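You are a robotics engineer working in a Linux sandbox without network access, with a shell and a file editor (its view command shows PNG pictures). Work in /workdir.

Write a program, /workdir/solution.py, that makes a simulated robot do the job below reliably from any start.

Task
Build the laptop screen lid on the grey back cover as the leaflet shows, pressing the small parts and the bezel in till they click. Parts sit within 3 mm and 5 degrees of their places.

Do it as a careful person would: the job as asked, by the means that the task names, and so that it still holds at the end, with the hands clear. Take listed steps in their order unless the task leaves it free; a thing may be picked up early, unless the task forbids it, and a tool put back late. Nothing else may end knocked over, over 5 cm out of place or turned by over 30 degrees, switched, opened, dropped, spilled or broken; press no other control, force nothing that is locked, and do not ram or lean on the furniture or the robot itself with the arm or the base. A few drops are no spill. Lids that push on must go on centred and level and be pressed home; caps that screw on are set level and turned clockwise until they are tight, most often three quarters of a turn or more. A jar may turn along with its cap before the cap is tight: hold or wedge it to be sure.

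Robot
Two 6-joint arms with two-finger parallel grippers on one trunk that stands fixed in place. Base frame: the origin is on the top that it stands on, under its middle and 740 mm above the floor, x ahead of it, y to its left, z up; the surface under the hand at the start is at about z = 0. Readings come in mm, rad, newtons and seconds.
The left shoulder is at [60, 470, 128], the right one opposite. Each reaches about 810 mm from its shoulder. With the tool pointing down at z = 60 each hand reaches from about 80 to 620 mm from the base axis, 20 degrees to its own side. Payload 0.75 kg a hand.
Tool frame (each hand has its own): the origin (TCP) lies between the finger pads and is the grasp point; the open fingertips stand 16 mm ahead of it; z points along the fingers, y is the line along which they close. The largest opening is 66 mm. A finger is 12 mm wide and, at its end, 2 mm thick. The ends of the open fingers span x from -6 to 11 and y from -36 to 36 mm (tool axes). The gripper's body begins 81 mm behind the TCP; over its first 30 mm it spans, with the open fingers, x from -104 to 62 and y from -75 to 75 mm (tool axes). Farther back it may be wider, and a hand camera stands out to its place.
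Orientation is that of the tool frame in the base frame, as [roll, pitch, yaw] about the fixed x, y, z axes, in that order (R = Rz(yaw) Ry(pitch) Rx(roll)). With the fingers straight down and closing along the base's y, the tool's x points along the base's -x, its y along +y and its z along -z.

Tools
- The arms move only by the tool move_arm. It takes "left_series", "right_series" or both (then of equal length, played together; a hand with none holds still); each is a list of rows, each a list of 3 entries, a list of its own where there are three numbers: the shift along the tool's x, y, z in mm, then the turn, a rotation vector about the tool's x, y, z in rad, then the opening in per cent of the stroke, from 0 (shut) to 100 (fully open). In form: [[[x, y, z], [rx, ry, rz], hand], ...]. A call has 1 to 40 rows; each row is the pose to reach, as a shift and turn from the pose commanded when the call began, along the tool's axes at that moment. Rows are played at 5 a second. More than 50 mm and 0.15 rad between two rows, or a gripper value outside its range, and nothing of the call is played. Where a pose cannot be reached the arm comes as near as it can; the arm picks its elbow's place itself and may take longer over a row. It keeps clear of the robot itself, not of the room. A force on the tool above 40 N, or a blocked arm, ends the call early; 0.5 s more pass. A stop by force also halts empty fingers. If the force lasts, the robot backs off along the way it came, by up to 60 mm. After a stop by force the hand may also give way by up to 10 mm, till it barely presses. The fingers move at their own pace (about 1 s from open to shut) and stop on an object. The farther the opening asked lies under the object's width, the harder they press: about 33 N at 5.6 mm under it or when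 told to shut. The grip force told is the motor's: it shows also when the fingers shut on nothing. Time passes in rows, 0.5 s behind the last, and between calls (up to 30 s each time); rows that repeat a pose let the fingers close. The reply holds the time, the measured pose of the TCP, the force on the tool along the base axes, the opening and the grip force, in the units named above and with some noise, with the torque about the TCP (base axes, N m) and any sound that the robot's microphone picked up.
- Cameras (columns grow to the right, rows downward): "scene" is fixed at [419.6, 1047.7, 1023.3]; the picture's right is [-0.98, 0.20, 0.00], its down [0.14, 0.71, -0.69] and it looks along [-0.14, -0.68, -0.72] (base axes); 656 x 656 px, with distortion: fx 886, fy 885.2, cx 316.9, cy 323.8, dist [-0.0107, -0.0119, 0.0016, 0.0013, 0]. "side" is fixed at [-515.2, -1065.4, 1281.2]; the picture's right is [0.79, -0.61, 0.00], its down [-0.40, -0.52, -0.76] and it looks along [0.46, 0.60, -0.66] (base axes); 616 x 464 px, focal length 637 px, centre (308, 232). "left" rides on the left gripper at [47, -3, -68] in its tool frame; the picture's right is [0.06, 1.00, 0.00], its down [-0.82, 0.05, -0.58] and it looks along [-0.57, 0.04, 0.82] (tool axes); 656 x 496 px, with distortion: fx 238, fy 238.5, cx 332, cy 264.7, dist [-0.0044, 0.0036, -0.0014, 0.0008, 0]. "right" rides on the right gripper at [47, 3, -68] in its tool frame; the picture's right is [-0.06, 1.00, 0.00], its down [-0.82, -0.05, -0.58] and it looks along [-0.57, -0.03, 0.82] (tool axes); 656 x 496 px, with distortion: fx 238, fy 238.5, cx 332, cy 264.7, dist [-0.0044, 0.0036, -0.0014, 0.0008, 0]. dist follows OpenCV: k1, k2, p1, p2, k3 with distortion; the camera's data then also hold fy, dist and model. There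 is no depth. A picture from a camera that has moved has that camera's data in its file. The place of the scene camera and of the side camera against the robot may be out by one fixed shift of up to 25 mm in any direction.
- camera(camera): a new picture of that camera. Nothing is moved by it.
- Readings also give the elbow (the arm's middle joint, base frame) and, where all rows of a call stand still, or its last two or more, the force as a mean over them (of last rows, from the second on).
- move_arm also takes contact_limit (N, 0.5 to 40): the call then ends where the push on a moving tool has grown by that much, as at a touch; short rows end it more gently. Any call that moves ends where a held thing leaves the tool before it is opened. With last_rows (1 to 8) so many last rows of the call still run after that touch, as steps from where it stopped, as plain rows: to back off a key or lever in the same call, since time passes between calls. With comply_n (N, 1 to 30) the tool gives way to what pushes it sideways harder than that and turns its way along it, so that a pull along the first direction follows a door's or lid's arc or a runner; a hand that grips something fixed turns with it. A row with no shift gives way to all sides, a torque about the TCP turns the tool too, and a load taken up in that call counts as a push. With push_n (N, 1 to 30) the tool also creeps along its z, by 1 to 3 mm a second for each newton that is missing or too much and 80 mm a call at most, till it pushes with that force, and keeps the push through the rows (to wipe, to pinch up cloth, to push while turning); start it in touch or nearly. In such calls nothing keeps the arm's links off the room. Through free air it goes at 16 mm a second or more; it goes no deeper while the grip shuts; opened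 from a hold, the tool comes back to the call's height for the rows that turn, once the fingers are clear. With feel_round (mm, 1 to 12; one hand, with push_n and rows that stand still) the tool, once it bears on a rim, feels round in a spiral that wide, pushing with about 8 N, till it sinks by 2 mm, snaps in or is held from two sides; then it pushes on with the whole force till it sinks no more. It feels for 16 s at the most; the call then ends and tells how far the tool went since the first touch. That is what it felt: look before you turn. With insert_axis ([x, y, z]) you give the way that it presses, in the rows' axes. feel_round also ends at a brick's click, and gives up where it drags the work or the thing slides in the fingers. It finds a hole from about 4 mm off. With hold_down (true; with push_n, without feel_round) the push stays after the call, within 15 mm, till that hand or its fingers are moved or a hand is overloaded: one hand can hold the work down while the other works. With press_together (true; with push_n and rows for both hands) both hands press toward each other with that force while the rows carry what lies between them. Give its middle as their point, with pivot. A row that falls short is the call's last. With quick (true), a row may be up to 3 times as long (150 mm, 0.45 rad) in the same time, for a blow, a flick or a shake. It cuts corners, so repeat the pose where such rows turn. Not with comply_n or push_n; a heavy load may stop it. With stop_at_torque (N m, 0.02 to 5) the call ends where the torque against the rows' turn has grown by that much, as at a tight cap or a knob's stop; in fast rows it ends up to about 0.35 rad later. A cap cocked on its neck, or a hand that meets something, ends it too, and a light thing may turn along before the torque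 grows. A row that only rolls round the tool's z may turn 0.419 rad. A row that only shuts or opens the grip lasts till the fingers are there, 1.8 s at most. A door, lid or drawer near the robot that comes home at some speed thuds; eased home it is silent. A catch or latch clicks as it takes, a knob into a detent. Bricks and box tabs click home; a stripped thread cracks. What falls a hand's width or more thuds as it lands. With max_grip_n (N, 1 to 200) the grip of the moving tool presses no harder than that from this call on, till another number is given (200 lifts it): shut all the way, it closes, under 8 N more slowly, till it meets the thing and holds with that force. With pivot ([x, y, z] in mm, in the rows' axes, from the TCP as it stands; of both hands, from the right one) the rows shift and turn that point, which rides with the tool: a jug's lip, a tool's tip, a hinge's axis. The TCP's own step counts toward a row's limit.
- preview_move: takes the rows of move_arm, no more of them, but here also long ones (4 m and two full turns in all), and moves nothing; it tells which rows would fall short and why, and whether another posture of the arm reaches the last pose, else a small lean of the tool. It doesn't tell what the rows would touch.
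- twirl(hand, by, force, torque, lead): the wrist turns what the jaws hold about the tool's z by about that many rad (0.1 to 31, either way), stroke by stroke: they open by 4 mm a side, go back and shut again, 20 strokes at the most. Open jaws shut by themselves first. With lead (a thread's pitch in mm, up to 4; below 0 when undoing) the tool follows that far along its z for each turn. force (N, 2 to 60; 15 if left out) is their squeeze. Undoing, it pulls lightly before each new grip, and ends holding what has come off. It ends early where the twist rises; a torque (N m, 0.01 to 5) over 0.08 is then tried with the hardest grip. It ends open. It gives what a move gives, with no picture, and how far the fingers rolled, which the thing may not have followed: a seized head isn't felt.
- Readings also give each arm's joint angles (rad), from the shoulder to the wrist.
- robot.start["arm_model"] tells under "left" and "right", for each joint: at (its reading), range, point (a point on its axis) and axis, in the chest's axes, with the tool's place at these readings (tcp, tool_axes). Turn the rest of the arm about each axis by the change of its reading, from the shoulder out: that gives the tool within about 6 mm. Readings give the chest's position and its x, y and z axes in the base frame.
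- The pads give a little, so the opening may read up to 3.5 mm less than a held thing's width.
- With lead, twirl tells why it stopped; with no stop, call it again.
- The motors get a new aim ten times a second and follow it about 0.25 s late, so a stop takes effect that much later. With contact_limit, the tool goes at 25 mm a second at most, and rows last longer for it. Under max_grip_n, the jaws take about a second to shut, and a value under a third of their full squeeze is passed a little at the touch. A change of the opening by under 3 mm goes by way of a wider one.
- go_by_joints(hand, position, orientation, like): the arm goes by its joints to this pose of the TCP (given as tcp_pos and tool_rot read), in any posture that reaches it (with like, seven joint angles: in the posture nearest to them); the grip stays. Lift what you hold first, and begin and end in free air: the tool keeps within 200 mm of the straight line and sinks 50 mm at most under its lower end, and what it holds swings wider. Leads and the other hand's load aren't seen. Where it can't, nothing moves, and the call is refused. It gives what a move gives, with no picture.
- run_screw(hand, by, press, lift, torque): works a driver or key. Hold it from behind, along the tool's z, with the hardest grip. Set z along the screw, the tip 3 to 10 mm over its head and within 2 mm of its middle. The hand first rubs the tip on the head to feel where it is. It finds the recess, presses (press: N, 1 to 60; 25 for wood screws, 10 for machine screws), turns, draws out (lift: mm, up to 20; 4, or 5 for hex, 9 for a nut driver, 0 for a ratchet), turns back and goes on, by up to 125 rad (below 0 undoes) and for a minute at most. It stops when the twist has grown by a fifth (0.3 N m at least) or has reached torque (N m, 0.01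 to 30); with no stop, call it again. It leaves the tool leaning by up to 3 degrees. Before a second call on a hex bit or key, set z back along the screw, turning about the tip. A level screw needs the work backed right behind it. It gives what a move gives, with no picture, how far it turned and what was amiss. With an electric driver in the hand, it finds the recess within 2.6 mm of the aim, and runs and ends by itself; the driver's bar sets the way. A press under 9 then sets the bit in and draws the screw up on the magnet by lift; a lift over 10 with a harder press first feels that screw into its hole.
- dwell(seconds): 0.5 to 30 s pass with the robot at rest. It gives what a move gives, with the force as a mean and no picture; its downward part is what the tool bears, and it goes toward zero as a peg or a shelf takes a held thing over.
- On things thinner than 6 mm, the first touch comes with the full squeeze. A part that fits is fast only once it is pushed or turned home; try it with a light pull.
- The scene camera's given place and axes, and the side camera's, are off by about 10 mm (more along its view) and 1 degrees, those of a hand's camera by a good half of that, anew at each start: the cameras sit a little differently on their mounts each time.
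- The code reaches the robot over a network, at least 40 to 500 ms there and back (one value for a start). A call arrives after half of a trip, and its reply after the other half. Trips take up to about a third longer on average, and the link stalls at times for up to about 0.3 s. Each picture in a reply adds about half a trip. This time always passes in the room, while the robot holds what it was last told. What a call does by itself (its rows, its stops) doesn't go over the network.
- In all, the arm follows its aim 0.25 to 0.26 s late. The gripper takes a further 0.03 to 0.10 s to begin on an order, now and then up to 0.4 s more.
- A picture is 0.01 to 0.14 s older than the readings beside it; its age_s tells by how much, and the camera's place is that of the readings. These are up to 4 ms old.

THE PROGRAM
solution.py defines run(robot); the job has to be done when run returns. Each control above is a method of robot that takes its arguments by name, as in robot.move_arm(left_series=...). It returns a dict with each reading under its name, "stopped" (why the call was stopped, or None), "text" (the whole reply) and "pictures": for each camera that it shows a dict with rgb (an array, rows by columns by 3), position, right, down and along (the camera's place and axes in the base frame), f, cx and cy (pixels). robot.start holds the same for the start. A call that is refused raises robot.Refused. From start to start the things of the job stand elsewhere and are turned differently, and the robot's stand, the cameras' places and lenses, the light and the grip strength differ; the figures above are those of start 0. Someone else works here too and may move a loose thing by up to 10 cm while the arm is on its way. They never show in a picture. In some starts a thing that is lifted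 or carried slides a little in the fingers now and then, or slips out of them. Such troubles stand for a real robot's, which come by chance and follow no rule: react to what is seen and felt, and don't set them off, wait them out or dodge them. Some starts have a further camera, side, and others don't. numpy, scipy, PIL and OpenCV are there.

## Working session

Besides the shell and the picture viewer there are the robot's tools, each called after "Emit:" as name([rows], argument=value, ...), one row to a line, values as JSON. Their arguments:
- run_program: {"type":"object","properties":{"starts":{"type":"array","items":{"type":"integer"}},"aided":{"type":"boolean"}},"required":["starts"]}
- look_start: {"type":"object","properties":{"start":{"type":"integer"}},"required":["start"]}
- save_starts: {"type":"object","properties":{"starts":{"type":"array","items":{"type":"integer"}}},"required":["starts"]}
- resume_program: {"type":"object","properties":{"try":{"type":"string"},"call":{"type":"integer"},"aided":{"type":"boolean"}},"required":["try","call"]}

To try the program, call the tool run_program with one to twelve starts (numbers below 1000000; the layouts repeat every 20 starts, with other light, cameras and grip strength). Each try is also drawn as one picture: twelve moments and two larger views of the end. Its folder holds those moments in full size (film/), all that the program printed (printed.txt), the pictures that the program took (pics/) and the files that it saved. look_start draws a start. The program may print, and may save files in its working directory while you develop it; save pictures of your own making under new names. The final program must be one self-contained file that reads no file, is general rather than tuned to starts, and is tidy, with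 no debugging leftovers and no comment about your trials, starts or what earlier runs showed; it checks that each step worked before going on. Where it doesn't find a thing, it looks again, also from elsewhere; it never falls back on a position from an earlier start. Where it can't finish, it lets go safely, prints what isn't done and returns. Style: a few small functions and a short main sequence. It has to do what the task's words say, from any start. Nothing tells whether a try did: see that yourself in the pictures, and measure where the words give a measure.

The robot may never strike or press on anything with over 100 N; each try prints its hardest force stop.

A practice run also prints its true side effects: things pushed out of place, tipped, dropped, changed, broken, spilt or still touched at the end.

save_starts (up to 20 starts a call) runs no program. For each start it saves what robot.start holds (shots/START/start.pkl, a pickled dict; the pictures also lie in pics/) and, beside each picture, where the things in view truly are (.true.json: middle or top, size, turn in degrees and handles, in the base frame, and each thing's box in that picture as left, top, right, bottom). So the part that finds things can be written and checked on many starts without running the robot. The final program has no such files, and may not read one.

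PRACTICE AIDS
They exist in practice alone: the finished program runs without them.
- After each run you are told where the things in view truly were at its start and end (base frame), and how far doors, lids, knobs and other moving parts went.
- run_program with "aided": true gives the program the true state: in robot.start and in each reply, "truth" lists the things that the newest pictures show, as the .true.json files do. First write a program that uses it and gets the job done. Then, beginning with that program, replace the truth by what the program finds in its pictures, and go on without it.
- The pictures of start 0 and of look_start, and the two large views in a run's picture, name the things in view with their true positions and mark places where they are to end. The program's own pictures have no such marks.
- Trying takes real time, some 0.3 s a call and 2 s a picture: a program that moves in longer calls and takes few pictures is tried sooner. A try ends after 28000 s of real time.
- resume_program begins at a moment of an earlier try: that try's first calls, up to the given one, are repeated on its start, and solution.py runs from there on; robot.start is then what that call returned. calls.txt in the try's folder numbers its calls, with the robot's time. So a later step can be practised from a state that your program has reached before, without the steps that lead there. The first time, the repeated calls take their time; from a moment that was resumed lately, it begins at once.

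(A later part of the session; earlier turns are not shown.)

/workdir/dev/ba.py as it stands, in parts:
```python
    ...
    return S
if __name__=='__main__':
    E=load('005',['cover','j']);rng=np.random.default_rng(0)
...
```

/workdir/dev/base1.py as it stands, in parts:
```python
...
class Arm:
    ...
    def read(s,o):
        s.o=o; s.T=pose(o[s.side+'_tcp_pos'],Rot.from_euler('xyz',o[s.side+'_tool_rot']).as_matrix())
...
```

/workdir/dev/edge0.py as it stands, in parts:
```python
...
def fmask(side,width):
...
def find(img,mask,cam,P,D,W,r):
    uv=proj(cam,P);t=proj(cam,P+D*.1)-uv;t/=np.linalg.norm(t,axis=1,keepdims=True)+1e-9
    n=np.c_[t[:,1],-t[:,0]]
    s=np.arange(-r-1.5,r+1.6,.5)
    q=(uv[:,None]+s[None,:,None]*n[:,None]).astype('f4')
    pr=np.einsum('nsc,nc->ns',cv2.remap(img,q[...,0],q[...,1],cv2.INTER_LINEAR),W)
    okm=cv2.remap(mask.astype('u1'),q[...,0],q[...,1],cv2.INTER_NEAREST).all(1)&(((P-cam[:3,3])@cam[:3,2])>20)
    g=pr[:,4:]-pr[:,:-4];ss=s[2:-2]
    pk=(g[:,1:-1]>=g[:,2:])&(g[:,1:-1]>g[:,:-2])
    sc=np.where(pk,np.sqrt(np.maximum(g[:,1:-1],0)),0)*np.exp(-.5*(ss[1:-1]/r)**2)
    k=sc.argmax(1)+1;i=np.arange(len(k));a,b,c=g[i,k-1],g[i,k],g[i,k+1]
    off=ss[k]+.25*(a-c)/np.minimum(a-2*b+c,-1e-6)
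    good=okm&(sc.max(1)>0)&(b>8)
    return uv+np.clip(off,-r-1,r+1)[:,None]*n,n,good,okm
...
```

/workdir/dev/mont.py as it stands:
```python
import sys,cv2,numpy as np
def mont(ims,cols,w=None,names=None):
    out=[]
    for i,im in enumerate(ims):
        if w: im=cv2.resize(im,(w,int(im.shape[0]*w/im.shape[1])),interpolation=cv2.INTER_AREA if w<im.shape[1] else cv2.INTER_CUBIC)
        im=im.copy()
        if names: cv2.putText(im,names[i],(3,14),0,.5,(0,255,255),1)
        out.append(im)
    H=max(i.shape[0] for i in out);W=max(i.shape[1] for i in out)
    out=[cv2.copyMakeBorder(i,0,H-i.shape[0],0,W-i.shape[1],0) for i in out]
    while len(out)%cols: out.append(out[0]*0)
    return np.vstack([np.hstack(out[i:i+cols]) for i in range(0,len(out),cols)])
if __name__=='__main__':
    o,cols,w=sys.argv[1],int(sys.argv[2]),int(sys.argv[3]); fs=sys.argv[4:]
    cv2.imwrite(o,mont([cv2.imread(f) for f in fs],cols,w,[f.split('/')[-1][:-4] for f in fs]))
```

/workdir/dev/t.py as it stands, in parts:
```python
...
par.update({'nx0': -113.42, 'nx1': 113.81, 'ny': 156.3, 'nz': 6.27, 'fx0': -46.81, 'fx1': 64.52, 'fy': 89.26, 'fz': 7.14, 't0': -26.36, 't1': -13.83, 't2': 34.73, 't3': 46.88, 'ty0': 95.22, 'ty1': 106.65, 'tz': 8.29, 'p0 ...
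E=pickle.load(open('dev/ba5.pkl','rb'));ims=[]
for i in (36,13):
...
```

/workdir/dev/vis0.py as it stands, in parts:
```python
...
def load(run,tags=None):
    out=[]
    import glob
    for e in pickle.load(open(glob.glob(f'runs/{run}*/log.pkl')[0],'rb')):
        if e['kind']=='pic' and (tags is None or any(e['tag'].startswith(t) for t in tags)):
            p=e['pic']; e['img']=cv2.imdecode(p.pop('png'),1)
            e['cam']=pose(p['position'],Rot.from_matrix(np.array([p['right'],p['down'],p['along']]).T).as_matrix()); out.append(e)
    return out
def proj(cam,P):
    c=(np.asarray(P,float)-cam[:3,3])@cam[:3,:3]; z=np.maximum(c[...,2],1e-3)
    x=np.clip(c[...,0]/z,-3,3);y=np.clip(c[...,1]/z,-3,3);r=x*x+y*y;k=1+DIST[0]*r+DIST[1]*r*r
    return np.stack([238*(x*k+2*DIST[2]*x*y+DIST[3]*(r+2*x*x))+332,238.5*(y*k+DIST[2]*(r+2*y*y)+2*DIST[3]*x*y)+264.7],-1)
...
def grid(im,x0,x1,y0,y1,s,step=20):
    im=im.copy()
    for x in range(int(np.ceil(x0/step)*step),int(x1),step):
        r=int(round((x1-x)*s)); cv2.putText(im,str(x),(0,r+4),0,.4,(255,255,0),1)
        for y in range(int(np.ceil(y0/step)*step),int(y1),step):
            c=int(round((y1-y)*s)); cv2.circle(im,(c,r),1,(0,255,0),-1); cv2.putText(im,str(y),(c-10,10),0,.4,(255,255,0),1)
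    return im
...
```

View /workdir/view/a.png

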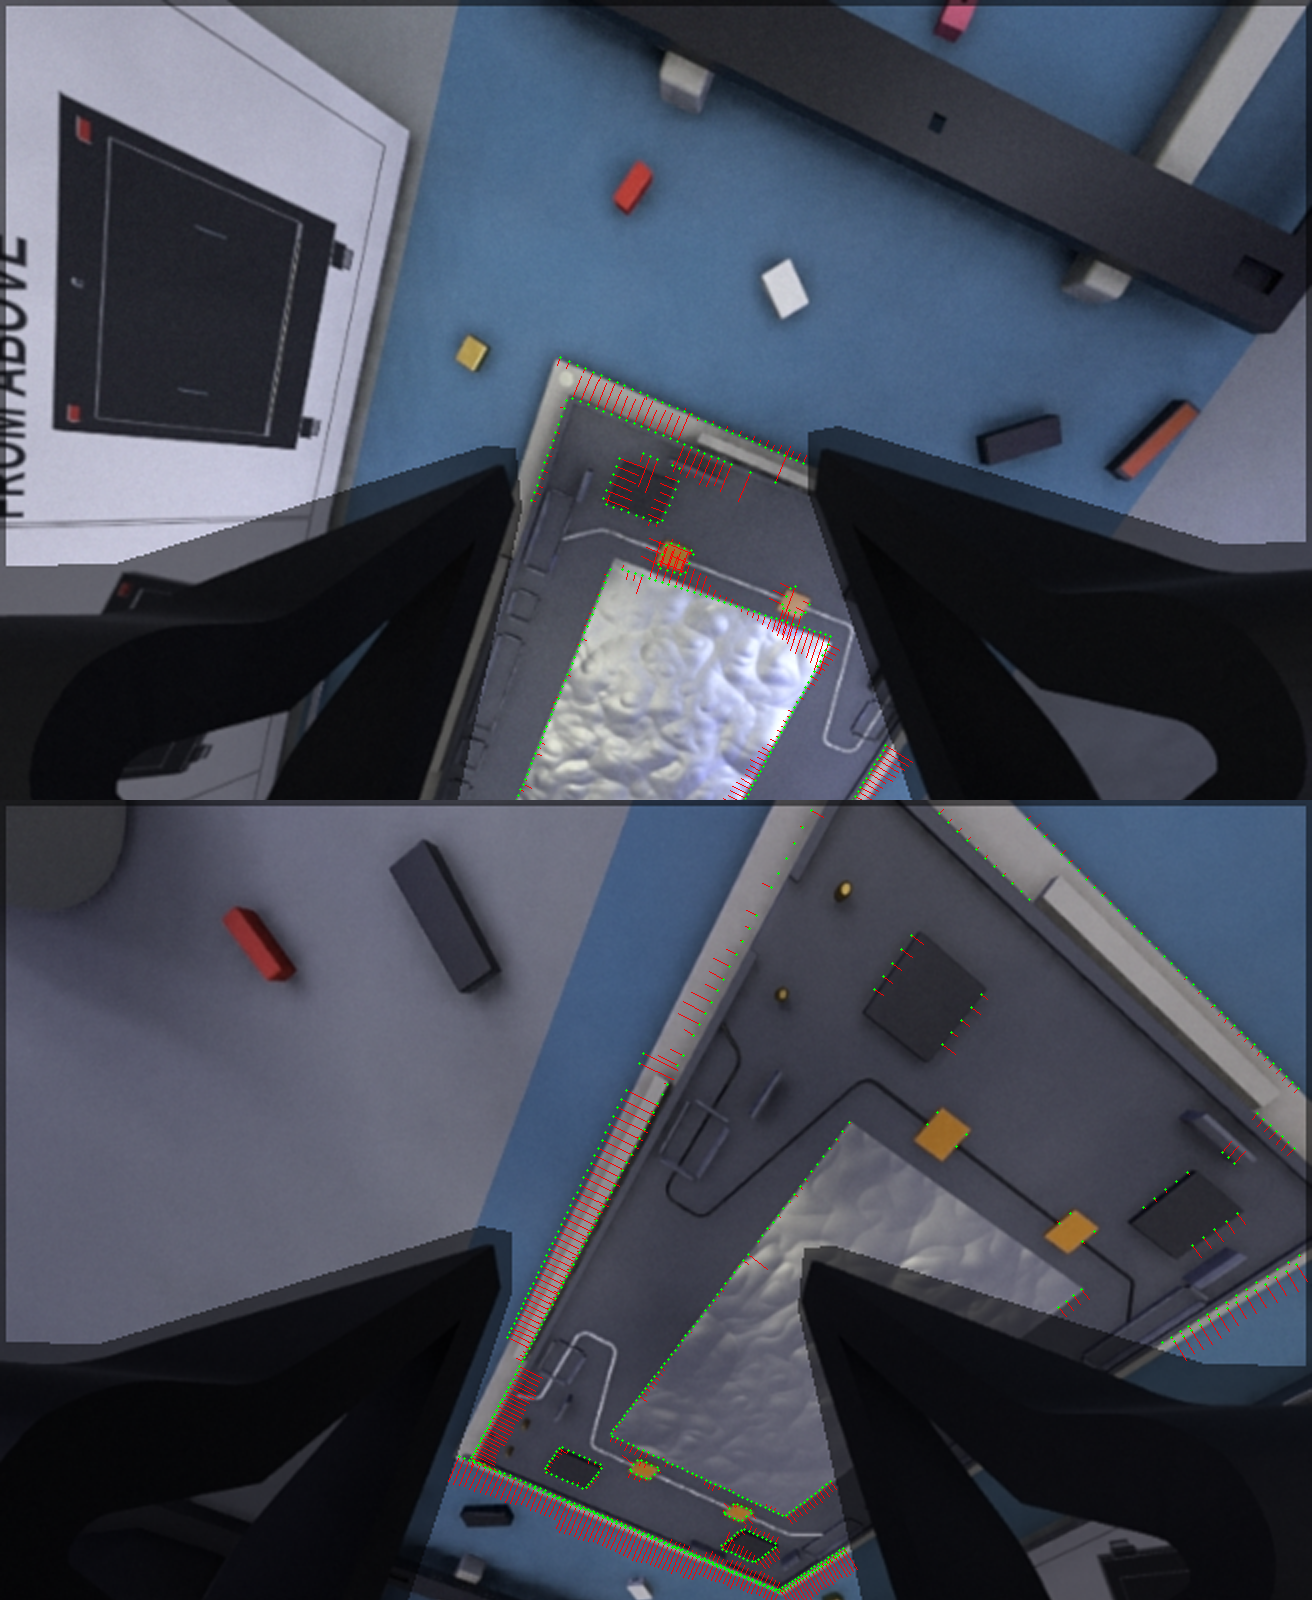

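```bash
cd /workdir; mkdir -p src; cat > src/10_geometry.py <<'E'
# ---------------------------------------------------------------- geometry

inv = np.linalg.inv
norm = np.linalg.norm
rad = np.radians
UP = np.array([0., 0., 1.])


def rot(vector):
    return cv2.Rodrigues(np.array(vector, float))[0]


def rot_vector(matrix):
    return Rotation.from_matrix(matrix[:3, :3]).as_rotvec()


def rot_x(angle):
    return rot([angle, 0, 0])


def rot_y(angle):
    return rot([0, angle, 0])


def rot_z(angle):
    return rot([0, 0, angle])


def pose(place=(0, 0, 0), turn=None):
    result = np.eye(4)
    result[:3, 3] = place
    if turn is not None:
        result[:3, :3] = turn
    return result


def flat(x, y, z, yaw=0.):
    return pose((x, y, z), rot_z(yaw))


def carry(frame, points):
    return np.asarray(points, float) @ frame[:3, :3].T + frame[:3, 3]


def nudge(step, pivot):
    """The motion that turns by step[3:] about the pivot and shifts by step[:3]."""
    turn = rot(step[3:])
    return pose(pivot + step[:3] - turn @ pivot, turn)


def difference(goal, now):
    """The step that nudges the pose now, about its own origin, to the goal."""
    return np.r_[goal[:3, 3] - now[:3, 3], rot_vector(goal[:3, :3] @ now[:3, :3].T)]


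def yaw_of(frame):
    return np.arctan2(frame[1, 0] - frame[0, 1], frame[0, 0] + frame[1, 1])


def tilt_of(frame):
    return np.arccos(np.clip(frame[2, 2], -1, 1))


def wrap(angle, period=2 * np.pi):
    return (angle + period / 2) % period - period / 2
E
cat > src/30_fit.py <<'E'
# ---------------------------------------------------------------- fitting box models to pictures

class Shape:
    """A rigid thing made of boxes (x0, x1, y0, y1, z0, z1, colour), with points along their edges."""

    def __init__(self, boxes, spacing=1.):
        self.low = np.array([[min(b[0:2]), min(b[2:4]), min(b[4:6])] for b in boxes], 'f4')
        self.high = np.array([[max(b[0:2]), max(b[2:4]), max(b[4:6])] for b in boxes], 'f4')
        self.colours = np.array([b[6] for b in boxes], float)
        self.size = (self.high.max(0) - self.low.min(0)).astype(float)
        self.spacing = spacing
        points, sides = [], []
        for low, high in zip(self.low, self.high):
            for side in itertools.product((-1, 0, 1), repeat=3):
                if side.count(0) == 1:
                    along = np.array(side) == 0
                    length = float((high - low) @ along)
                    count = int((length - 1) / spacing)
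                    steps = (np.arange(count) - (count - 1) / 2) * spacing
                    points += list((low + high + (high - low) * side) / 2 + steps[:, None] * along)
                    sides += [side] * count
        self.points, self.sides = np.array(points), np.array(sides)

    def cast(self, eye, rays):
        """For rays in the shape's frame: the distance to the first box, its index and its face's axis."""
        scale = 1 / np.where(abs(rays) < 1e-9, 1e-9, rays).astype('f4')
        enter, leave = [], []
        for axis in range(3):
            a = np.outer(scale[:, axis], self.low[:, axis] - np.float32(eye[axis]))
            b = np.outer(scale[:, axis], self.high[:, axis] - np.float32(eye[axis]))
            enter.append(np.minimum(a, b))
            leave.append(np.maximum(a, b))
        near = np.maximum.reduce(enter)
        near[(near > np.minimum.reduce(leave)) | (near < 0)] = np.inf
        every, box = np.arange(len(rays)), near.argmin(1)
        return near[every, box], box, np.argmax([e[every, box] for e in enter], 0)


def trace(bodies, eye, rays):
    """What each ray meets among the (shape, pose) bodies: distance, colour (-1: nothing), face axis."""
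    distance, colour, face = np.full(len(rays), np.inf), np.full((len(rays), 3), -1.), np.full(len(rays), 2)
    for shape, frame in bodies:
        far, box, axis = shape.cast(carry(inv(frame), eye), rays @ frame[:3, :3])
        nearer = far < distance
        distance[nearer], colour[nearer], face[nearer] = far[nearer], shape.colours[box[nearer]], axis[nearer]
    return distance, colour, face


def visible_edges(view, bodies, others):
    """Edge points of the bodies that should show in the view, their directions, colour steps and weights."""
    eye = view.camera[:3, 3]
    points, along = [], []
    for shape, frame in bodies:
        facing = ((carry(inv(frame), eye) - shape.points) * shape.sides > 0).any(1)
        points.append(carry(frame, shape.points[facing]))
        along.append((shape.sides[facing] == 0) @ frame[:3, :3].T * shape.spacing)
    points, along = np.vstack(points), np.vstack(along)
    scene = list(bodies) + list(others)
    keep = view.shows(points)
    keep[keep] = trace(scene, eye, points[keep] - eye)[0] > .997
    points, along = points[keep], along[keep]
    pixels, normals, lengths = view.edge_normals(points, along)
    _, before, face_before = trace(scene, eye, view.rays(pixels - 1.2 * normals))
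    _, after, face_after = trace(scene, eye, view.rays(pixels + 1.2 * normals))
    unlike = (before != after).any(1)
    step = after * np.where(face_after == 2, 1, .7)[:, None] - before * np.where(face_before == 2, 1, .7)[:, None]
    step[~unlike | (before[:, 0] < 0) | (after[:, 0] < 0) | (norm(step, axis=1) < 40)] = 0
    weights = np.minimum(lengths / 3, 1) * np.where(unlike, 1, .4)
    keep = unlike | (face_before != face_after)
    return points[keep], along[keep], step[keep], weights[keep]


def edge_candidates(view, pixels, normals, steps, reach):
    """The strongest edges across each point, within reach pixels: their offsets and strengths (0 to 1)."""
    offsets = np.arange(-reach - 1.5, reach + 1.6, .5)
    where = (pixels[:, None] + offsets[None, :, None] * normals[:, None]).astype('f4')
    profile = cv2.remap(view.smooth, where, None, cv2.INTER_LINEAR)
    free = cv2.remap(view.free, where, None, cv2.INTER_NEAREST)
    change = profile[:, 4:] - profile[:, :-4]
    size = norm(change, axis=2)
    agrees = np.einsum('nsc,nc->ns', change, steps) >= .2 * size * norm(steps, axis=1)[:, None]
    a, b, c = size[:, :-2], size[:, 1:-1], size[:, 2:]
    contrast = np.maximum(b - view.grain, 0) / (profile[:, 3:-3].mean(2) + 25)
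    strength = contrast ** 2 / (contrast ** 2 + .01) * ((b > a) & (b >= c) & agrees[:, 1:-1]) * free[:, 3:-3]
    exact = offsets[3:-3] + np.clip(.25 * (a - c) / np.minimum(a - 2 * b + c, -1e-6), -.5, .5)
    best = np.argsort(-strength, 1)[:, :5]
    return np.take_along_axis(exact, best, 1), np.take_along_axis(strength, best, 1)


Fit = collections.namedtuple('Fit', 'motion score support spread')


def fit_edges(view, bodies, pivot, slack, others=(), reaches=(12, 6, 3), start=None):
    """The motion of the bodies that lays their edges on the picture's.

    slack holds the likely size of the motion (3 shifts, 3 turns about the pivot). The score is the
    share of edge points that were found, the support their number, the spread the motion's covariance.
    """
    step = np.zeros(6) if start is None else np.array(start, float)
    prior = np.diag(1 / np.square(slack))
    for reach in reaches:
        motion = nudge(step, pivot)
        points, along, colour_steps, weights = visible_edges(view, [(s, motion @ f) for s, f in bodies], others)
        if len(points) < 6:
            return Fit(motion, 0., 0., inv(prior))
        pixels, normals, _ = view.edge_normals(points, along)
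        offsets, strengths = edge_candidates(view, pixels, normals, colour_steps, reach)
        at_rest = carry(inv(motion), points)
        for blur in np.geomspace(reach / 2, max(reach / 7, .55), 8):
            points = carry(nudge(step, pivot), at_rest)
            misses = offsets - ((view.project(points) - pixels) * normals).sum(1)[:, None]
            likely = strengths * np.exp(-.5 * (misses / blur) ** 2)
            total = likely.sum(1) + 1e-12
            trust = weights * total / (total + .1) / blur ** 2
            slopes = view.edge_slopes(points, normals)
            jacobian = np.c_[slopes, np.cross(points - pivot - step[:3], slopes)]
            information = jacobian.T @ (jacobian * trust[:, None]) + prior
            pull = jacobian.T @ (trust * (likely * misses).sum(1) / total) - prior @ step
            change = np.linalg.solve(information, pull)
            step = np.r_[step[:3] + change[:3], rot_vector(rot(change[3:]) @ rot(step[3:]))]
    support = weights @ (strengths * np.exp(-.5 * (misses / .8) ** 2)).max(1)
    return Fit(nudge(step, pivot), support / weights.sum(), support, inv(information))
E
cat > dev/lib.py <<'E'
import sys,itertools,collections,glob,time; sys.path.insert(0,'dev')
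from scipy.spatial.transform import Rotation
from vis0 import *
import edge0
for f in ('10_geometry','30_fit'): exec(compile(open(f'src/{f}.py').read(),f,'exec'))
class View:
    def __init__(s,img,cam,free):
        s.rgb=img;s.camera=cam;s.free=free.astype('u1');s.smooth=cv2.GaussianBlur(img.astype('f4'),(0,0),.7);s.grain=4
    def project(s,P): return proj(s.camera,P)
    def rays(s,uv): return rays(s.camera,uv) if len(uv) else np.zeros((0,3))
    def shows(s,P):
        uv=s.project(P).round().astype(int)
        return ((P-s.camera[:3,3])@s.camera[:3,2]>20)&(s.free[uv[:,1].clip(0,495),uv[:,0].clip(0,655)]>0)
    def edge_normals(s,P,D):
        uv=s.project(P);t=s.project(P+D)-uv;L=norm(t,axis=1)+1e-9
        return uv,np.c_[t[:,1],-t[:,0]]/L[:,None],L
    def edge_slopes(s,P,n):
        c=(P-s.camera[:3,3])@s.camera[:3,:3]
        return np.c_[n,-(n*c[:,:2]).sum(1)/c[:,2]]*(238/c[:,2:])@s.camera[:3,:3].T
def overlay(v,bodies,others=(),k=2,res=0):
    P,D,W,w=visible_edges(v,bodies,others);u,n,_=v.edge_normals(P,D)
    im=cv2.resize(v.rgb,None,fx=k,fy=k,interpolation=cv2.INTER_CUBIC)
    o,st=edge_candidates(v,u,n,W,3);j=(st*np.exp(-o*o/4)).argmax(1)
    for i,a in enumerate(u):
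        p=(a*k+(k-1)/2); good=st[i,j[i]]>.3
        if res and good: cv2.line(im,tuple(p.round().astype(int)),tuple((p+n[i]*o[i,j[i]]*res).round().astype(int)),(255,0,0),1)
        im[int(round(p[1])),int(round(p[0]))]=(0,255,0) if good else (255,255,0)
    return im
E
cat > dev/ba2.py <<'E'
from lib import *
BEIGE,GREYC,FOIL,ORANGE,FOAM,MAT=(180,175,170),(80,80,92),(170,170,175),(210,140,50),(45,45,50),(65,105,145)
par=dict(nx=114.5,ny=157,fx0=-46,fx1=64,fy=90,fz=8.3,t0=-26,t1=-14,t2=34,t3=46,ty0=96,ty1=108,tz=9.5,p0=-64,p1=-40,p2=53,p3=77,py0=114,py1=136,pz=10,rz=14,
  ex0=103,ex1=108,exl=70,ey0=145.5,ey1=150.5,eyl=50,ez=11,g0=112,g1=130,floor=8)
def boxes(p):
    g=type('P',(),p)
    B=[(-g.nx,g.nx,-g.ny,g.ny,0,6,BEIGE),(-102.5,102.5,-145,145,6,g.floor,GREYC),(g.fx0,g.fx1,-g.fy,g.fy,7,g.fz,FOIL),(100.5,102.5,-145,145,7,g.rz,GREYC),(-102.5,-100.5,-g.g0,g.g0,7,g.rz,GREYC)]
    for s in(-1,1):
        B+=[(g.t0,g.t1,s*g.ty0,s*g.ty1,7,g.tz,ORANGE),(g.t2,g.t3,s*g.ty0,s*g.ty1,7,g.tz,ORANGE),(g.p0,g.p1,s*g.py0,s*g.py1,7,g.pz,FOAM),(g.p2,g.p3,s*g.py0,s*g.py1,7,g.pz,FOAM),
           (-102.5,102.5,s*143,s*145,7,g.rz,GREYC),(-102.5,-100.5,s*g.g1,s*145,7,g.rz,GREYC),(s*g.ex0,s*g.ex1,-g.exl,g.exl,6,g.ez,BEIGE),(-g.eyl,g.eyl,s*g.ey0,s*g.ey1,6,g.ez,BEIGE)]
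    return [b[:4]+((g.floor,) if b[4]==7 else b[4:5])+b[5:] for b in B]
GROUND=[(Shape([(-140,140,-200,200,-1,0,MAT)],100),np.eye(4))]
def point_grads(boxes,par,keys,P):
    "d point / d parameter, by the nearest box edge"
    def lh(p):
        b=np.array([x[:6] for x in boxes(p)],float).reshape(-1,3,2);return np.sort(b,2)
    B=lh(par);d=abs(P[:,None,:,None]-B[None]);ins=(P[:,None]>B[None,...,0]-.01)&(P[:,None]<B[None,...,1]+.01)
    on=d<.01;bi=((on.any(3).sum(2)>=2)&ins.all(2)).argmax(1);sel=on[np.arange(len(P)),bi]
    return np.stack([(((lh({**par,k:par[k]+1e-3})-B)/1e-3)[bi]*sel).sum(2) for k in keys],2)
def adjust(items,boxes,par,keys,others=(),iters=6,spacing=2.5,slack=[30]*3+[.2]*3,pivot=None):
    "items: [view,pose]; refines par and the poses"
    for it in range(iters):
        S=Shape(boxes(par),spacing);H=np.eye(len(keys))*2;b=np.zeros(len(keys));sc=[];blur=1.5 if it<iters/2 else .6
        for I in items:
            v,T=I[:2];r=fit_edges(v,[(S,T)],T[:3,3],slack,[(s,T@f) for s,f in others],(6,3));T=I[1]=r.motion@T;sc.append(r.score)
            P,D,W,w=visible_edges(v,[(S,T)],[(s,T@f) for s,f in others])
            if len(P)<10: continue
            u,n,_=v.edge_normals(P,D);o,st=edge_candidates(v,u,n,W,4)
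            lk=st*np.exp(-.5*(o/blur)**2);t=lk.sum(1)+1e-12;w=w*t/(t+.1);e=(lk*o).sum(1)/t;sl=v.edge_slopes(P,n)
            J=np.c_[sl,np.cross(P-T[:3,3],sl)];G=np.einsum('na,nak->nk',sl@T[:3,:3],point_grads(boxes,par,keys,carry(inv(T),P)))
            A=np.linalg.solve(J.T@(J*w[:,None])+np.diag(.3/np.square(slack)),J.T@(G*w[:,None]))
            H+=G.T@((G-J@A)*w[:,None]);b+=(G-J@A).T@(w*e)
        for k,d in zip(keys,np.linalg.solve(H,b)): par[k]+=1.3*d
        if 'fz' in par: par['fz']=max(par['fz'],par['floor']+.05)
    print(np.mean(sc),{k:round(float(v),2) for k,v in par.items()});return np.array(sc)
if __name__=='__main__':
    E=pickle.load(open('dev/ba5.pkl','rb'));S=Shape(boxes(par),2.5);items=[];t0=time.time();sc=[]
    for e in E[:60]:
        v=View(e['img'],e['true'],edge0.fmask(e['side'],66));r=fit_edges(v,[(S,np.eye(4))],np.zeros(3),[30]*3+[.2]*3,GROUND,(16,10,6,3));items.append([v,r.motion]);sc.append(r.score)
    print(np.array(sc),time.time()-t0)
    print(adjust(items,boxes,par,list(par),GROUND,8))
    S=Shape(boxes(par),2.5)
    for e,(v,T) in zip(E,items): e['true']=inv(T)@v.camera
    for e in E[60:]:
        v=View(e['img'],e['true'],edge0.fmask(e['side'],66));r=fit_edges(v,[(S,np.eye(4))],np.zeros(3),[30]*3+[.2]*3,GROUND,(16,10,6,3,3));e['true']=inv(r.motion)@v.camera;e['q']=r.score
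    print(min(e['q'] for e in E[60:]))
    pickle.dump(E,open('dev/ba5b.pkl','wb'))
E
time python3 dev/ba2.py
```

```text
[0.44 0.4  0.42 0.38 0.49 0.55 0.54 0.44 0.42 0.44 0.43 0.43 0.47 0.44 0.61 0.42 0.43 0.39 0.62 0.4  0.44 0.44 0.48 0.35 0.42 0.47 0.66 0.4  0.58 0.49 0.26 0.38 0.37 0.44 0.5  0.3  0.42 0.45 0.42
 0.48 0.34 0.45 0.47 0.45 0.57 0.33 0.4  0.44 0.42 0.41 0.41 0.41 0.56 0.39 0.47 0.45 0.56 0.54 0.52 0.37] 9.086378812789917
0.5837854053777728 {'nx': 113.18, 'ny': 156.57, 'fx0': -49.38, 'fx1': 62.18, 'fy': 85.95, 'fz': 8.73, 't0': -29.13, 't1': -17.05, 't2': 31.55, 't3': 43.61, 'ty0': 92.01, 'ty1': 102.95, 'tz': 9.6, 'p0': -66.95, 'p1': -41.82, 'p2': 49.1, 'p3': 74.59, 'py0': 108.62, 'py1': 129.84, 'pz': 9.19, 'rz': 11.78, 'ex0': 102.66, 'ex1': 107.69, 'exl': 66.84, 'ey0': 144.52, 'ey1': 149.86, 'eyl': 48.62, 'ez': 11.88, 'g0': 108.98, 'g1': 128.29, 'floor': 8.68}
[0.63 0.45 0.63 0.66 0.46 0.63 0.67 0.69 0.47 0.64 0.44 0.65 0.7  0.63 0.64 0.7  0.66 0.71 0.71 0.71 0.59 0.63 0.6  0.33 0.36 0.63 0.66 0.54 0.63 0.68 0.28 0.52 0.43 0.58 0.67 0.33 0.69 0.49 0.53
 0.68 0.37 0.47 0.59 0.42 0.78 0.66 0.59 0.46 0.69 0.6  0.49 0.65 0.66 0.6  0.71 0.51 0.68 0.52 0.64 0.61]
0.3723854252596277
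real	0m57.419s
user	0m51.049s
sys	0m1.170s
```

```bash
cd /workdir; cat >> dev/lib.py <<'E'
def mosaic(views,b,z,s,k=9):
    "views: (img,cam,mask); per-pixel median of the k closest, most overhead views"
    X,Y=np.meshgrid(np.arange(b[1],b[0],-1/s),np.arange(b[3],b[2],-1/s),indexing='ij');I=[];Q=[]
    for img,cam,m in views:
        uv=proj(cam,np.stack([X,Y,X*0+z],-1)).astype('f4');I.append(cv2.remap(img,uv,None,cv2.INTER_CUBIC));ok_=cv2.remap(m.astype('u1'),uv,None,cv2.INTER_NEAREST)
        h=cam[2,3]-z;d=np.hypot(X-cam[0,3],Y-cam[1,3]);Q.append(np.where(ok_>0,h+1.5*d,9999).astype('f2'))
    o=np.argsort(np.array(Q),0)[:k];return np.median(np.take_along_axis(np.array(I),o[...,None],0),0).astype('u1')
E
cat > dev/t.py <<'E'
from ba2 import *
par.update({'nx': 113.18, 'ny': 156.57, 'fx0': -49.38, 'fx1': 62.18, 'fy': 85.95, 'fz': 8.73, 't0': -29.13, 't1': -17.05, 't2': 31.55, 't3': 43.61, 'ty0': 92.01, 'ty1': 102.95, 'tz': 9.6, 'p0': -66.95, 'p1': -41.82, 'p2': 49.1, 'p3': 74.59, 'py0': 108.62, 'py1': 129.84, 'pz': 9.19, 'rz': 11.78, 'ex0': 102.66, 'ex1': 107.69, 'exl': 66.84, 'ey0': 144.52, 'ey1': 149.86, 'eyl': 48.62, 'ez': 11.88, 'g0': 108.98, 'g1': 128.29, 'floor': 8.68})
E=pickle.load(open('dev/ba5b.pkl','rb'));rng=np.random.default_rng(0)
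items=[[View(e['img'],e['true'],edge0.fmask(e['side'],66)),np.eye(4)] for e in E[:60]]
def multi(v,T,S,n):
    return max((fit_edges(v,[(S,T)],np.zeros(3),[30]*3+[.2]*3,GROUND,(16,10,6,3),rng.normal(0,1,6)*[3,3,3,.03,.03,.02]*(k>0)) for k in range(n)),key=lambda r:r.score)
for rep in range(2):
    S=Shape(boxes(par),2.5)
    for I in items: I[1]=multi(*I,S,4).motion@I[1]
    sc=adjust(items,boxes,par,list(par),GROUND,10)
print(sc)
for e,(v,T) in zip(E,items): e['true']=inv(T)@v.camera
pickle.dump(E,open('dev/ba5b.pkl','wb'))
b=(-120,120,-162,162)
wr('a',grid(mosaic([(e['img'],e['true'],edge0.fmask(e['side'],66)) for e,s in zip(E,sc) if s>.6],b,9,4.5,5),*b,4.5,10))
E
time python3 dev/t.py
```

```text
0.697507688620133 {'nx': 113.1, 'ny': 155.59, 'fx0': -49.99, 'fx1': 60.24, 'fy': 85.12, 'fz': 9.74, 't0': -29.87, 't1': -17.94, 't2': 30.16, 't3': 42.11, 'ty0': 91.09, 'ty1': 101.98, 'tz': 10.35, 'p0': -67.29, 'p1': -42.39, 'p2': 47.64, 'p3': 72.8, 'py0': 107.52, 'py1': 128.52, 'pz': 10.1, 'rz': 10.9, 'ex0': 105.18, 'ex1': 110.45, 'exl': 65.33, 'ey0': 143.17, 'ey1': 152.65, 'eyl': 46.0, 'ez': 8.95, 'g0': 108.98, 'g1': 128.29, 'floor': 9.69}
0.7122899383517759 {'nx': 111.04, 'ny': 153.11, 'fx0': -48.91, 'fx1': 59.2, 'fy': 83.79, 'fz': 9.13, 't0': -29.15, 't1': -17.52, 't2': 29.86, 't3': 41.48, 'ty0': 89.73, 'ty1': 100.38, 'tz': 10.05, 'p0': -65.94, 'p1': -41.57, 'p2': 47.1, 'p3': 71.62, 'py0': 105.93, 'py1': 126.58, 'pz': 9.85, 'rz': 9.02, 'ex0': 105.91, 'ex1': 111.04, 'exl': 61.92, 'ey0': 143.17, 'ey1': 153.12, 'eyl': 43.66, 'ez': 5.51, 'g0': 108.98, 'g1': 128.29, 'floor': 9.08}
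[0.73 0.56 0.71 0.78 0.5  0.74 0.73 0.77 0.36 0.75 0.45 0.68 0.75 0.8  0.72 0.77 0.75 0.76 0.75 0.77 0.68 0.71 0.72 0.4  0.72 0.75 0.77 0.72 0.68 0.73 0.49 0.64 0.7  0.77 0.72 0.57 0.77 0.75 0.64
 0.71 0.77 0.55 0.73 0.77 0.77 0.77 0.7  0.84 0.74 0.8  0.78 0.8  0.83 0.77 0.79 0.81 0.77 0.75 0.8  0.73]
real	2m43.830s
user	2m15.595s
sys	0m4.468s
```

View /workdir/view/a.png

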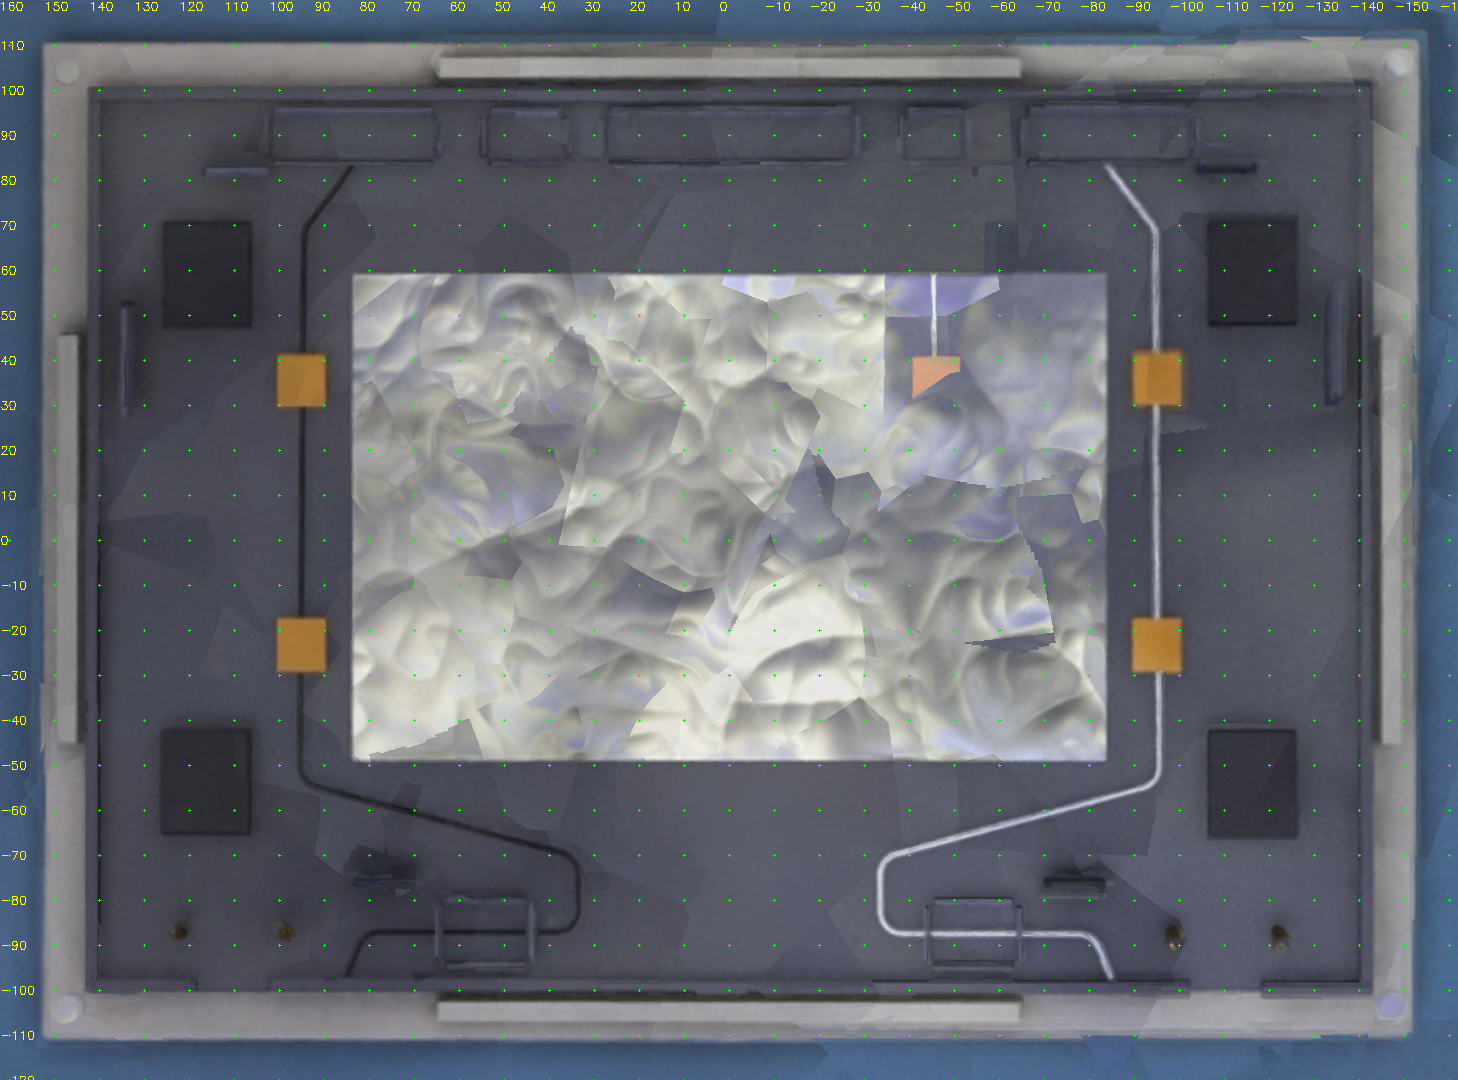

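```bash
cd /workdir; cat > dev/ba3.py <<'E'
from ba2 import *
BRASS=(190,150,60)
par=dict(nx=112.5,ny=155,nz=6,fz=8.2,tz=9,ty0=91,ty1=102,p0=-67,p1=-43,p2=48,p3=72,py0=108,py1=128,pz=9,rz=11,rw=2,
  ex0=104,ex1=108,exl=65,ey0=146.5,ey1=150.5,eyl=46,ez=10,g0=104,g1=120,floor=8,sx=92,sh=10.5,gap=.8,wall=1,ay=84.5,my=46,cx=-88.5,cy=55,
  r0=83,r1=84.5,r2=104,r3=119,r4=-76,r5=-77.5,r6=71,r7=85,r8=135,r9=136.5,r10=29,r11=53,rh=14,pinx=-88.5,pin0=100,pin1=124,pinr=1.3,pinh=14)
def boxes(p):
    g=type('P',(),p)
    B=[(-g.nx,g.nx,-g.ny,g.ny,0,g.nz,BEIGE),(-102.5,102.5,-145,145,g.nz,g.floor,GREYC),(-50,60,-85,85,7,g.fz,FOIL),(102.5-g.rw,102.5,-145,145,7,g.rz,GREYC),(-102.5,-102.5+g.rw,-g.g0,g.g0,7,g.rz,GREYC)]
    for s in(-1,1):
        B+=[(-30,-18,s*g.ty0,s*g.ty1,7,g.tz,ORANGE),(30,42,s*g.ty0,s*g.ty1,7,g.tz,ORANGE),(g.p0,g.p1,s*g.py0,s*g.py1,7,g.pz,FOAM),(g.p2,g.p3,s*g.py0,s*g.py1,7,g.pz,FOAM),
           (-102.5,102.5,s*(145-g.rw),s*145,7,g.rz,GREYC),(-102.5,-102.5+g.rw,s*g.g1,s*145,7,g.rz,GREYC),(s*g.ex0,s*g.ex1,-g.exl,g.exl,g.nz,g.ez,BEIGE),(-g.eyl,g.eyl,s*g.ey0,s*g.ey1,g.nz,g.ez,BEIGE),
           (g.r0,g.r1,s*g.r2,s*g.r3,7,g.rh,GREYC),(g.r4,g.r5,s*g.r6,s*g.r7,7,g.rh,GREYC),(g.r10,g.r11,s*g.r8,s*g.r9,7,g.rh,GREYC)]
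        B+=[(g.pinx-g.pinr,g.pinx+g.pinr,s*y-g.pinr,s*y+g.pinr,7,g.pinh,BRASS) for y in(g.pin0,g.pin1)]
    for x,y,l,w in[(g.sx,g.ay,36,9),(g.sx,-g.ay,36,9),(g.sx,g.my,16,9),(g.sx,-g.my,12,9),(g.sx,0,54,9),(g.cx,g.cy,18,12),(g.cx,-g.cy,18,12)]:
        a,b=w/2+g.gap,l/2+g.gap
        for s in(-1,1): B+=[(x+s*a,x+s*(a+g.wall),y-b,y+b,7,g.sh,GREYC),(x-a,x+a,y+s*b,y+s*(b+g.wall),7,g.sh,GREYC)]
    return [b[:4]+((g.floor,) if b[4]==7 else b[4:5])+b[5:] for b in B]
if __name__=='__main__':
    E=pickle.load(open('dev/ba5b.pkl','rb'));rng=np.random.default_rng(0);S=Shape(boxes(par),2.5)
    def multi(v,T,n): return max((fit_edges(v,[(S,T)],np.zeros(3),[30]*3+[.2]*3,GROUND,(16,10,6,3),rng.normal(0,1,6)*[5,5,3,.03,.03,.04]*(k>0)) for k in range(n)),key=lambda r:r.score)
    for i,e in enumerate(E):
        c0=pose([-313,50,0])@e['cam'];c=e['true'].copy();c[:3,3]=(c[:3,3]-[0,0,9])*1.0185+[0,0,8]
        if i>60: c=c0@inv(pose([-313,50,0])@E[i-1]['cam'])@E[i-1]['true']
        v=View(e['img'],c,edge0.fmask(e['side'],66));r=multi(v,np.eye(4),1)
        if r.score<.5 or norm((inv(r.motion)@c-c0)[:3,3])>25: v.camera=c0;r=multi(v,np.eye(4),14)
        e['true']=inv(r.motion)@v.camera;e['q']=r.score
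    print(np.array([e['q'] for e in E]))
    G=[e for e in E[:62] if e['q']>.5];items=[[View(e['img'],e['true'],edge0.fmask(e['side'],66)),np.eye(4)] for e in G]
    adjust(items,boxes,par,[k for k in par if k not in('floor',)],GROUND,6,2)
    for e,(v,T) in zip(G,items): e['true']=inv(T)@v.camera
    pickle.dump(E,open('dev/ba5c.pkl','wb'))
E
time python3 dev/ba3.py
```

```text
[0.65 0.56 0.67 0.68 0.56 0.65 0.61 0.65 0.57 0.65 0.59 0.63 0.72 0.58 0.56 0.64 0.64 0.69 0.69 0.67 0.65 0.65 0.66 0.56 0.66 0.75 0.71 0.68 0.7  0.67 0.66 0.56 0.65 0.68 0.65 0.51 0.71 0.68 0.71
 0.6  0.69 0.63 0.68 0.64 0.68 0.63 0.58 0.64 0.57 0.69 0.69 0.65 0.72 0.7  0.67 0.68 0.68 0.6  0.71 0.59 0.64 0.64 0.65 0.63 0.64 0.64 0.64 0.63 0.64 0.64 0.64 0.65 0.65 0.59 0.63 0.63 0.65 0.64
 0.64 0.64 0.63 0.65 0.64 0.63 0.64 0.64 0.64 0.64 0.65 0.65 0.65 0.65 0.65 0.66 0.65 0.65 0.65 0.65 0.64 0.64 0.65 0.64 0.65 0.64 0.64 0.64 0.65 0.64 0.64 0.65 0.65 0.64 0.64 0.64 0.64 0.65 0.64
 0.64 0.65 0.64 0.64 0.65 0.64 0.64 0.65 0.64 0.62 0.62 0.63 0.58 0.65 0.65 0.65 0.66 0.65 0.66 0.66 0.66 0.66 0.65 0.65 0.64 0.64 0.64 0.62 0.62 0.63 0.62 0.64 0.65 0.64 0.64 0.64 0.64 0.64 0.63
 0.63 0.63 0.64 0.64 0.65 0.65 0.65 0.65 0.65 0.65 0.65 0.65]
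0.743353275431058 {'nx': 113.14, 'ny': 155.64, 'nz': 4.97, 'fz': 8.31, 'tz': 9.29, 'ty0': 91.15, 'ty1': 101.94, 'p0': -67.32, 'p1': -42.54, 'p2': 47.74, 'p3': 72.68, 'py0': 107.65, 'py1': 128.51, 'pz': 9.1, 'rz': 9.98, 'rw': 3.02, 'ex0': 107.67, 'ex1': 113.19, 'exl': 63.86, 'ey0': 149.98, 'ey1': 155.68, 'eyl': 44.46, 'ez': 4.92, 'g0': 103.94, 'g1': 119.93, 'floor': 8.0, 'sx': 91.31, 'sh': 9.78, 'gap': 1.79, 'wall': 0.19, 'ay': 84.57, 'my': 45.69, 'cx': -88.42, 'cy': 54.86, 'r0': 82.48, 'r1': 84.73, 'r2': 104.84, 'r3': 119.13, 'r4': -76.36, 'r5': -77.53, 'r6': 70.75, 'r7': 85.07, 'r8': 134.22, 'r9': 137.21, 'r10': 29.85, 'r11': 54.13, 'rh': 13.12, 'pinx': -88.81, 'pin0': 99.91, 'pin1': 123.75, 'pinr': 1.24, 'pinh': 14.0}
real	1m18.292s
user	1m17.299s
sys	0m0.884s
```

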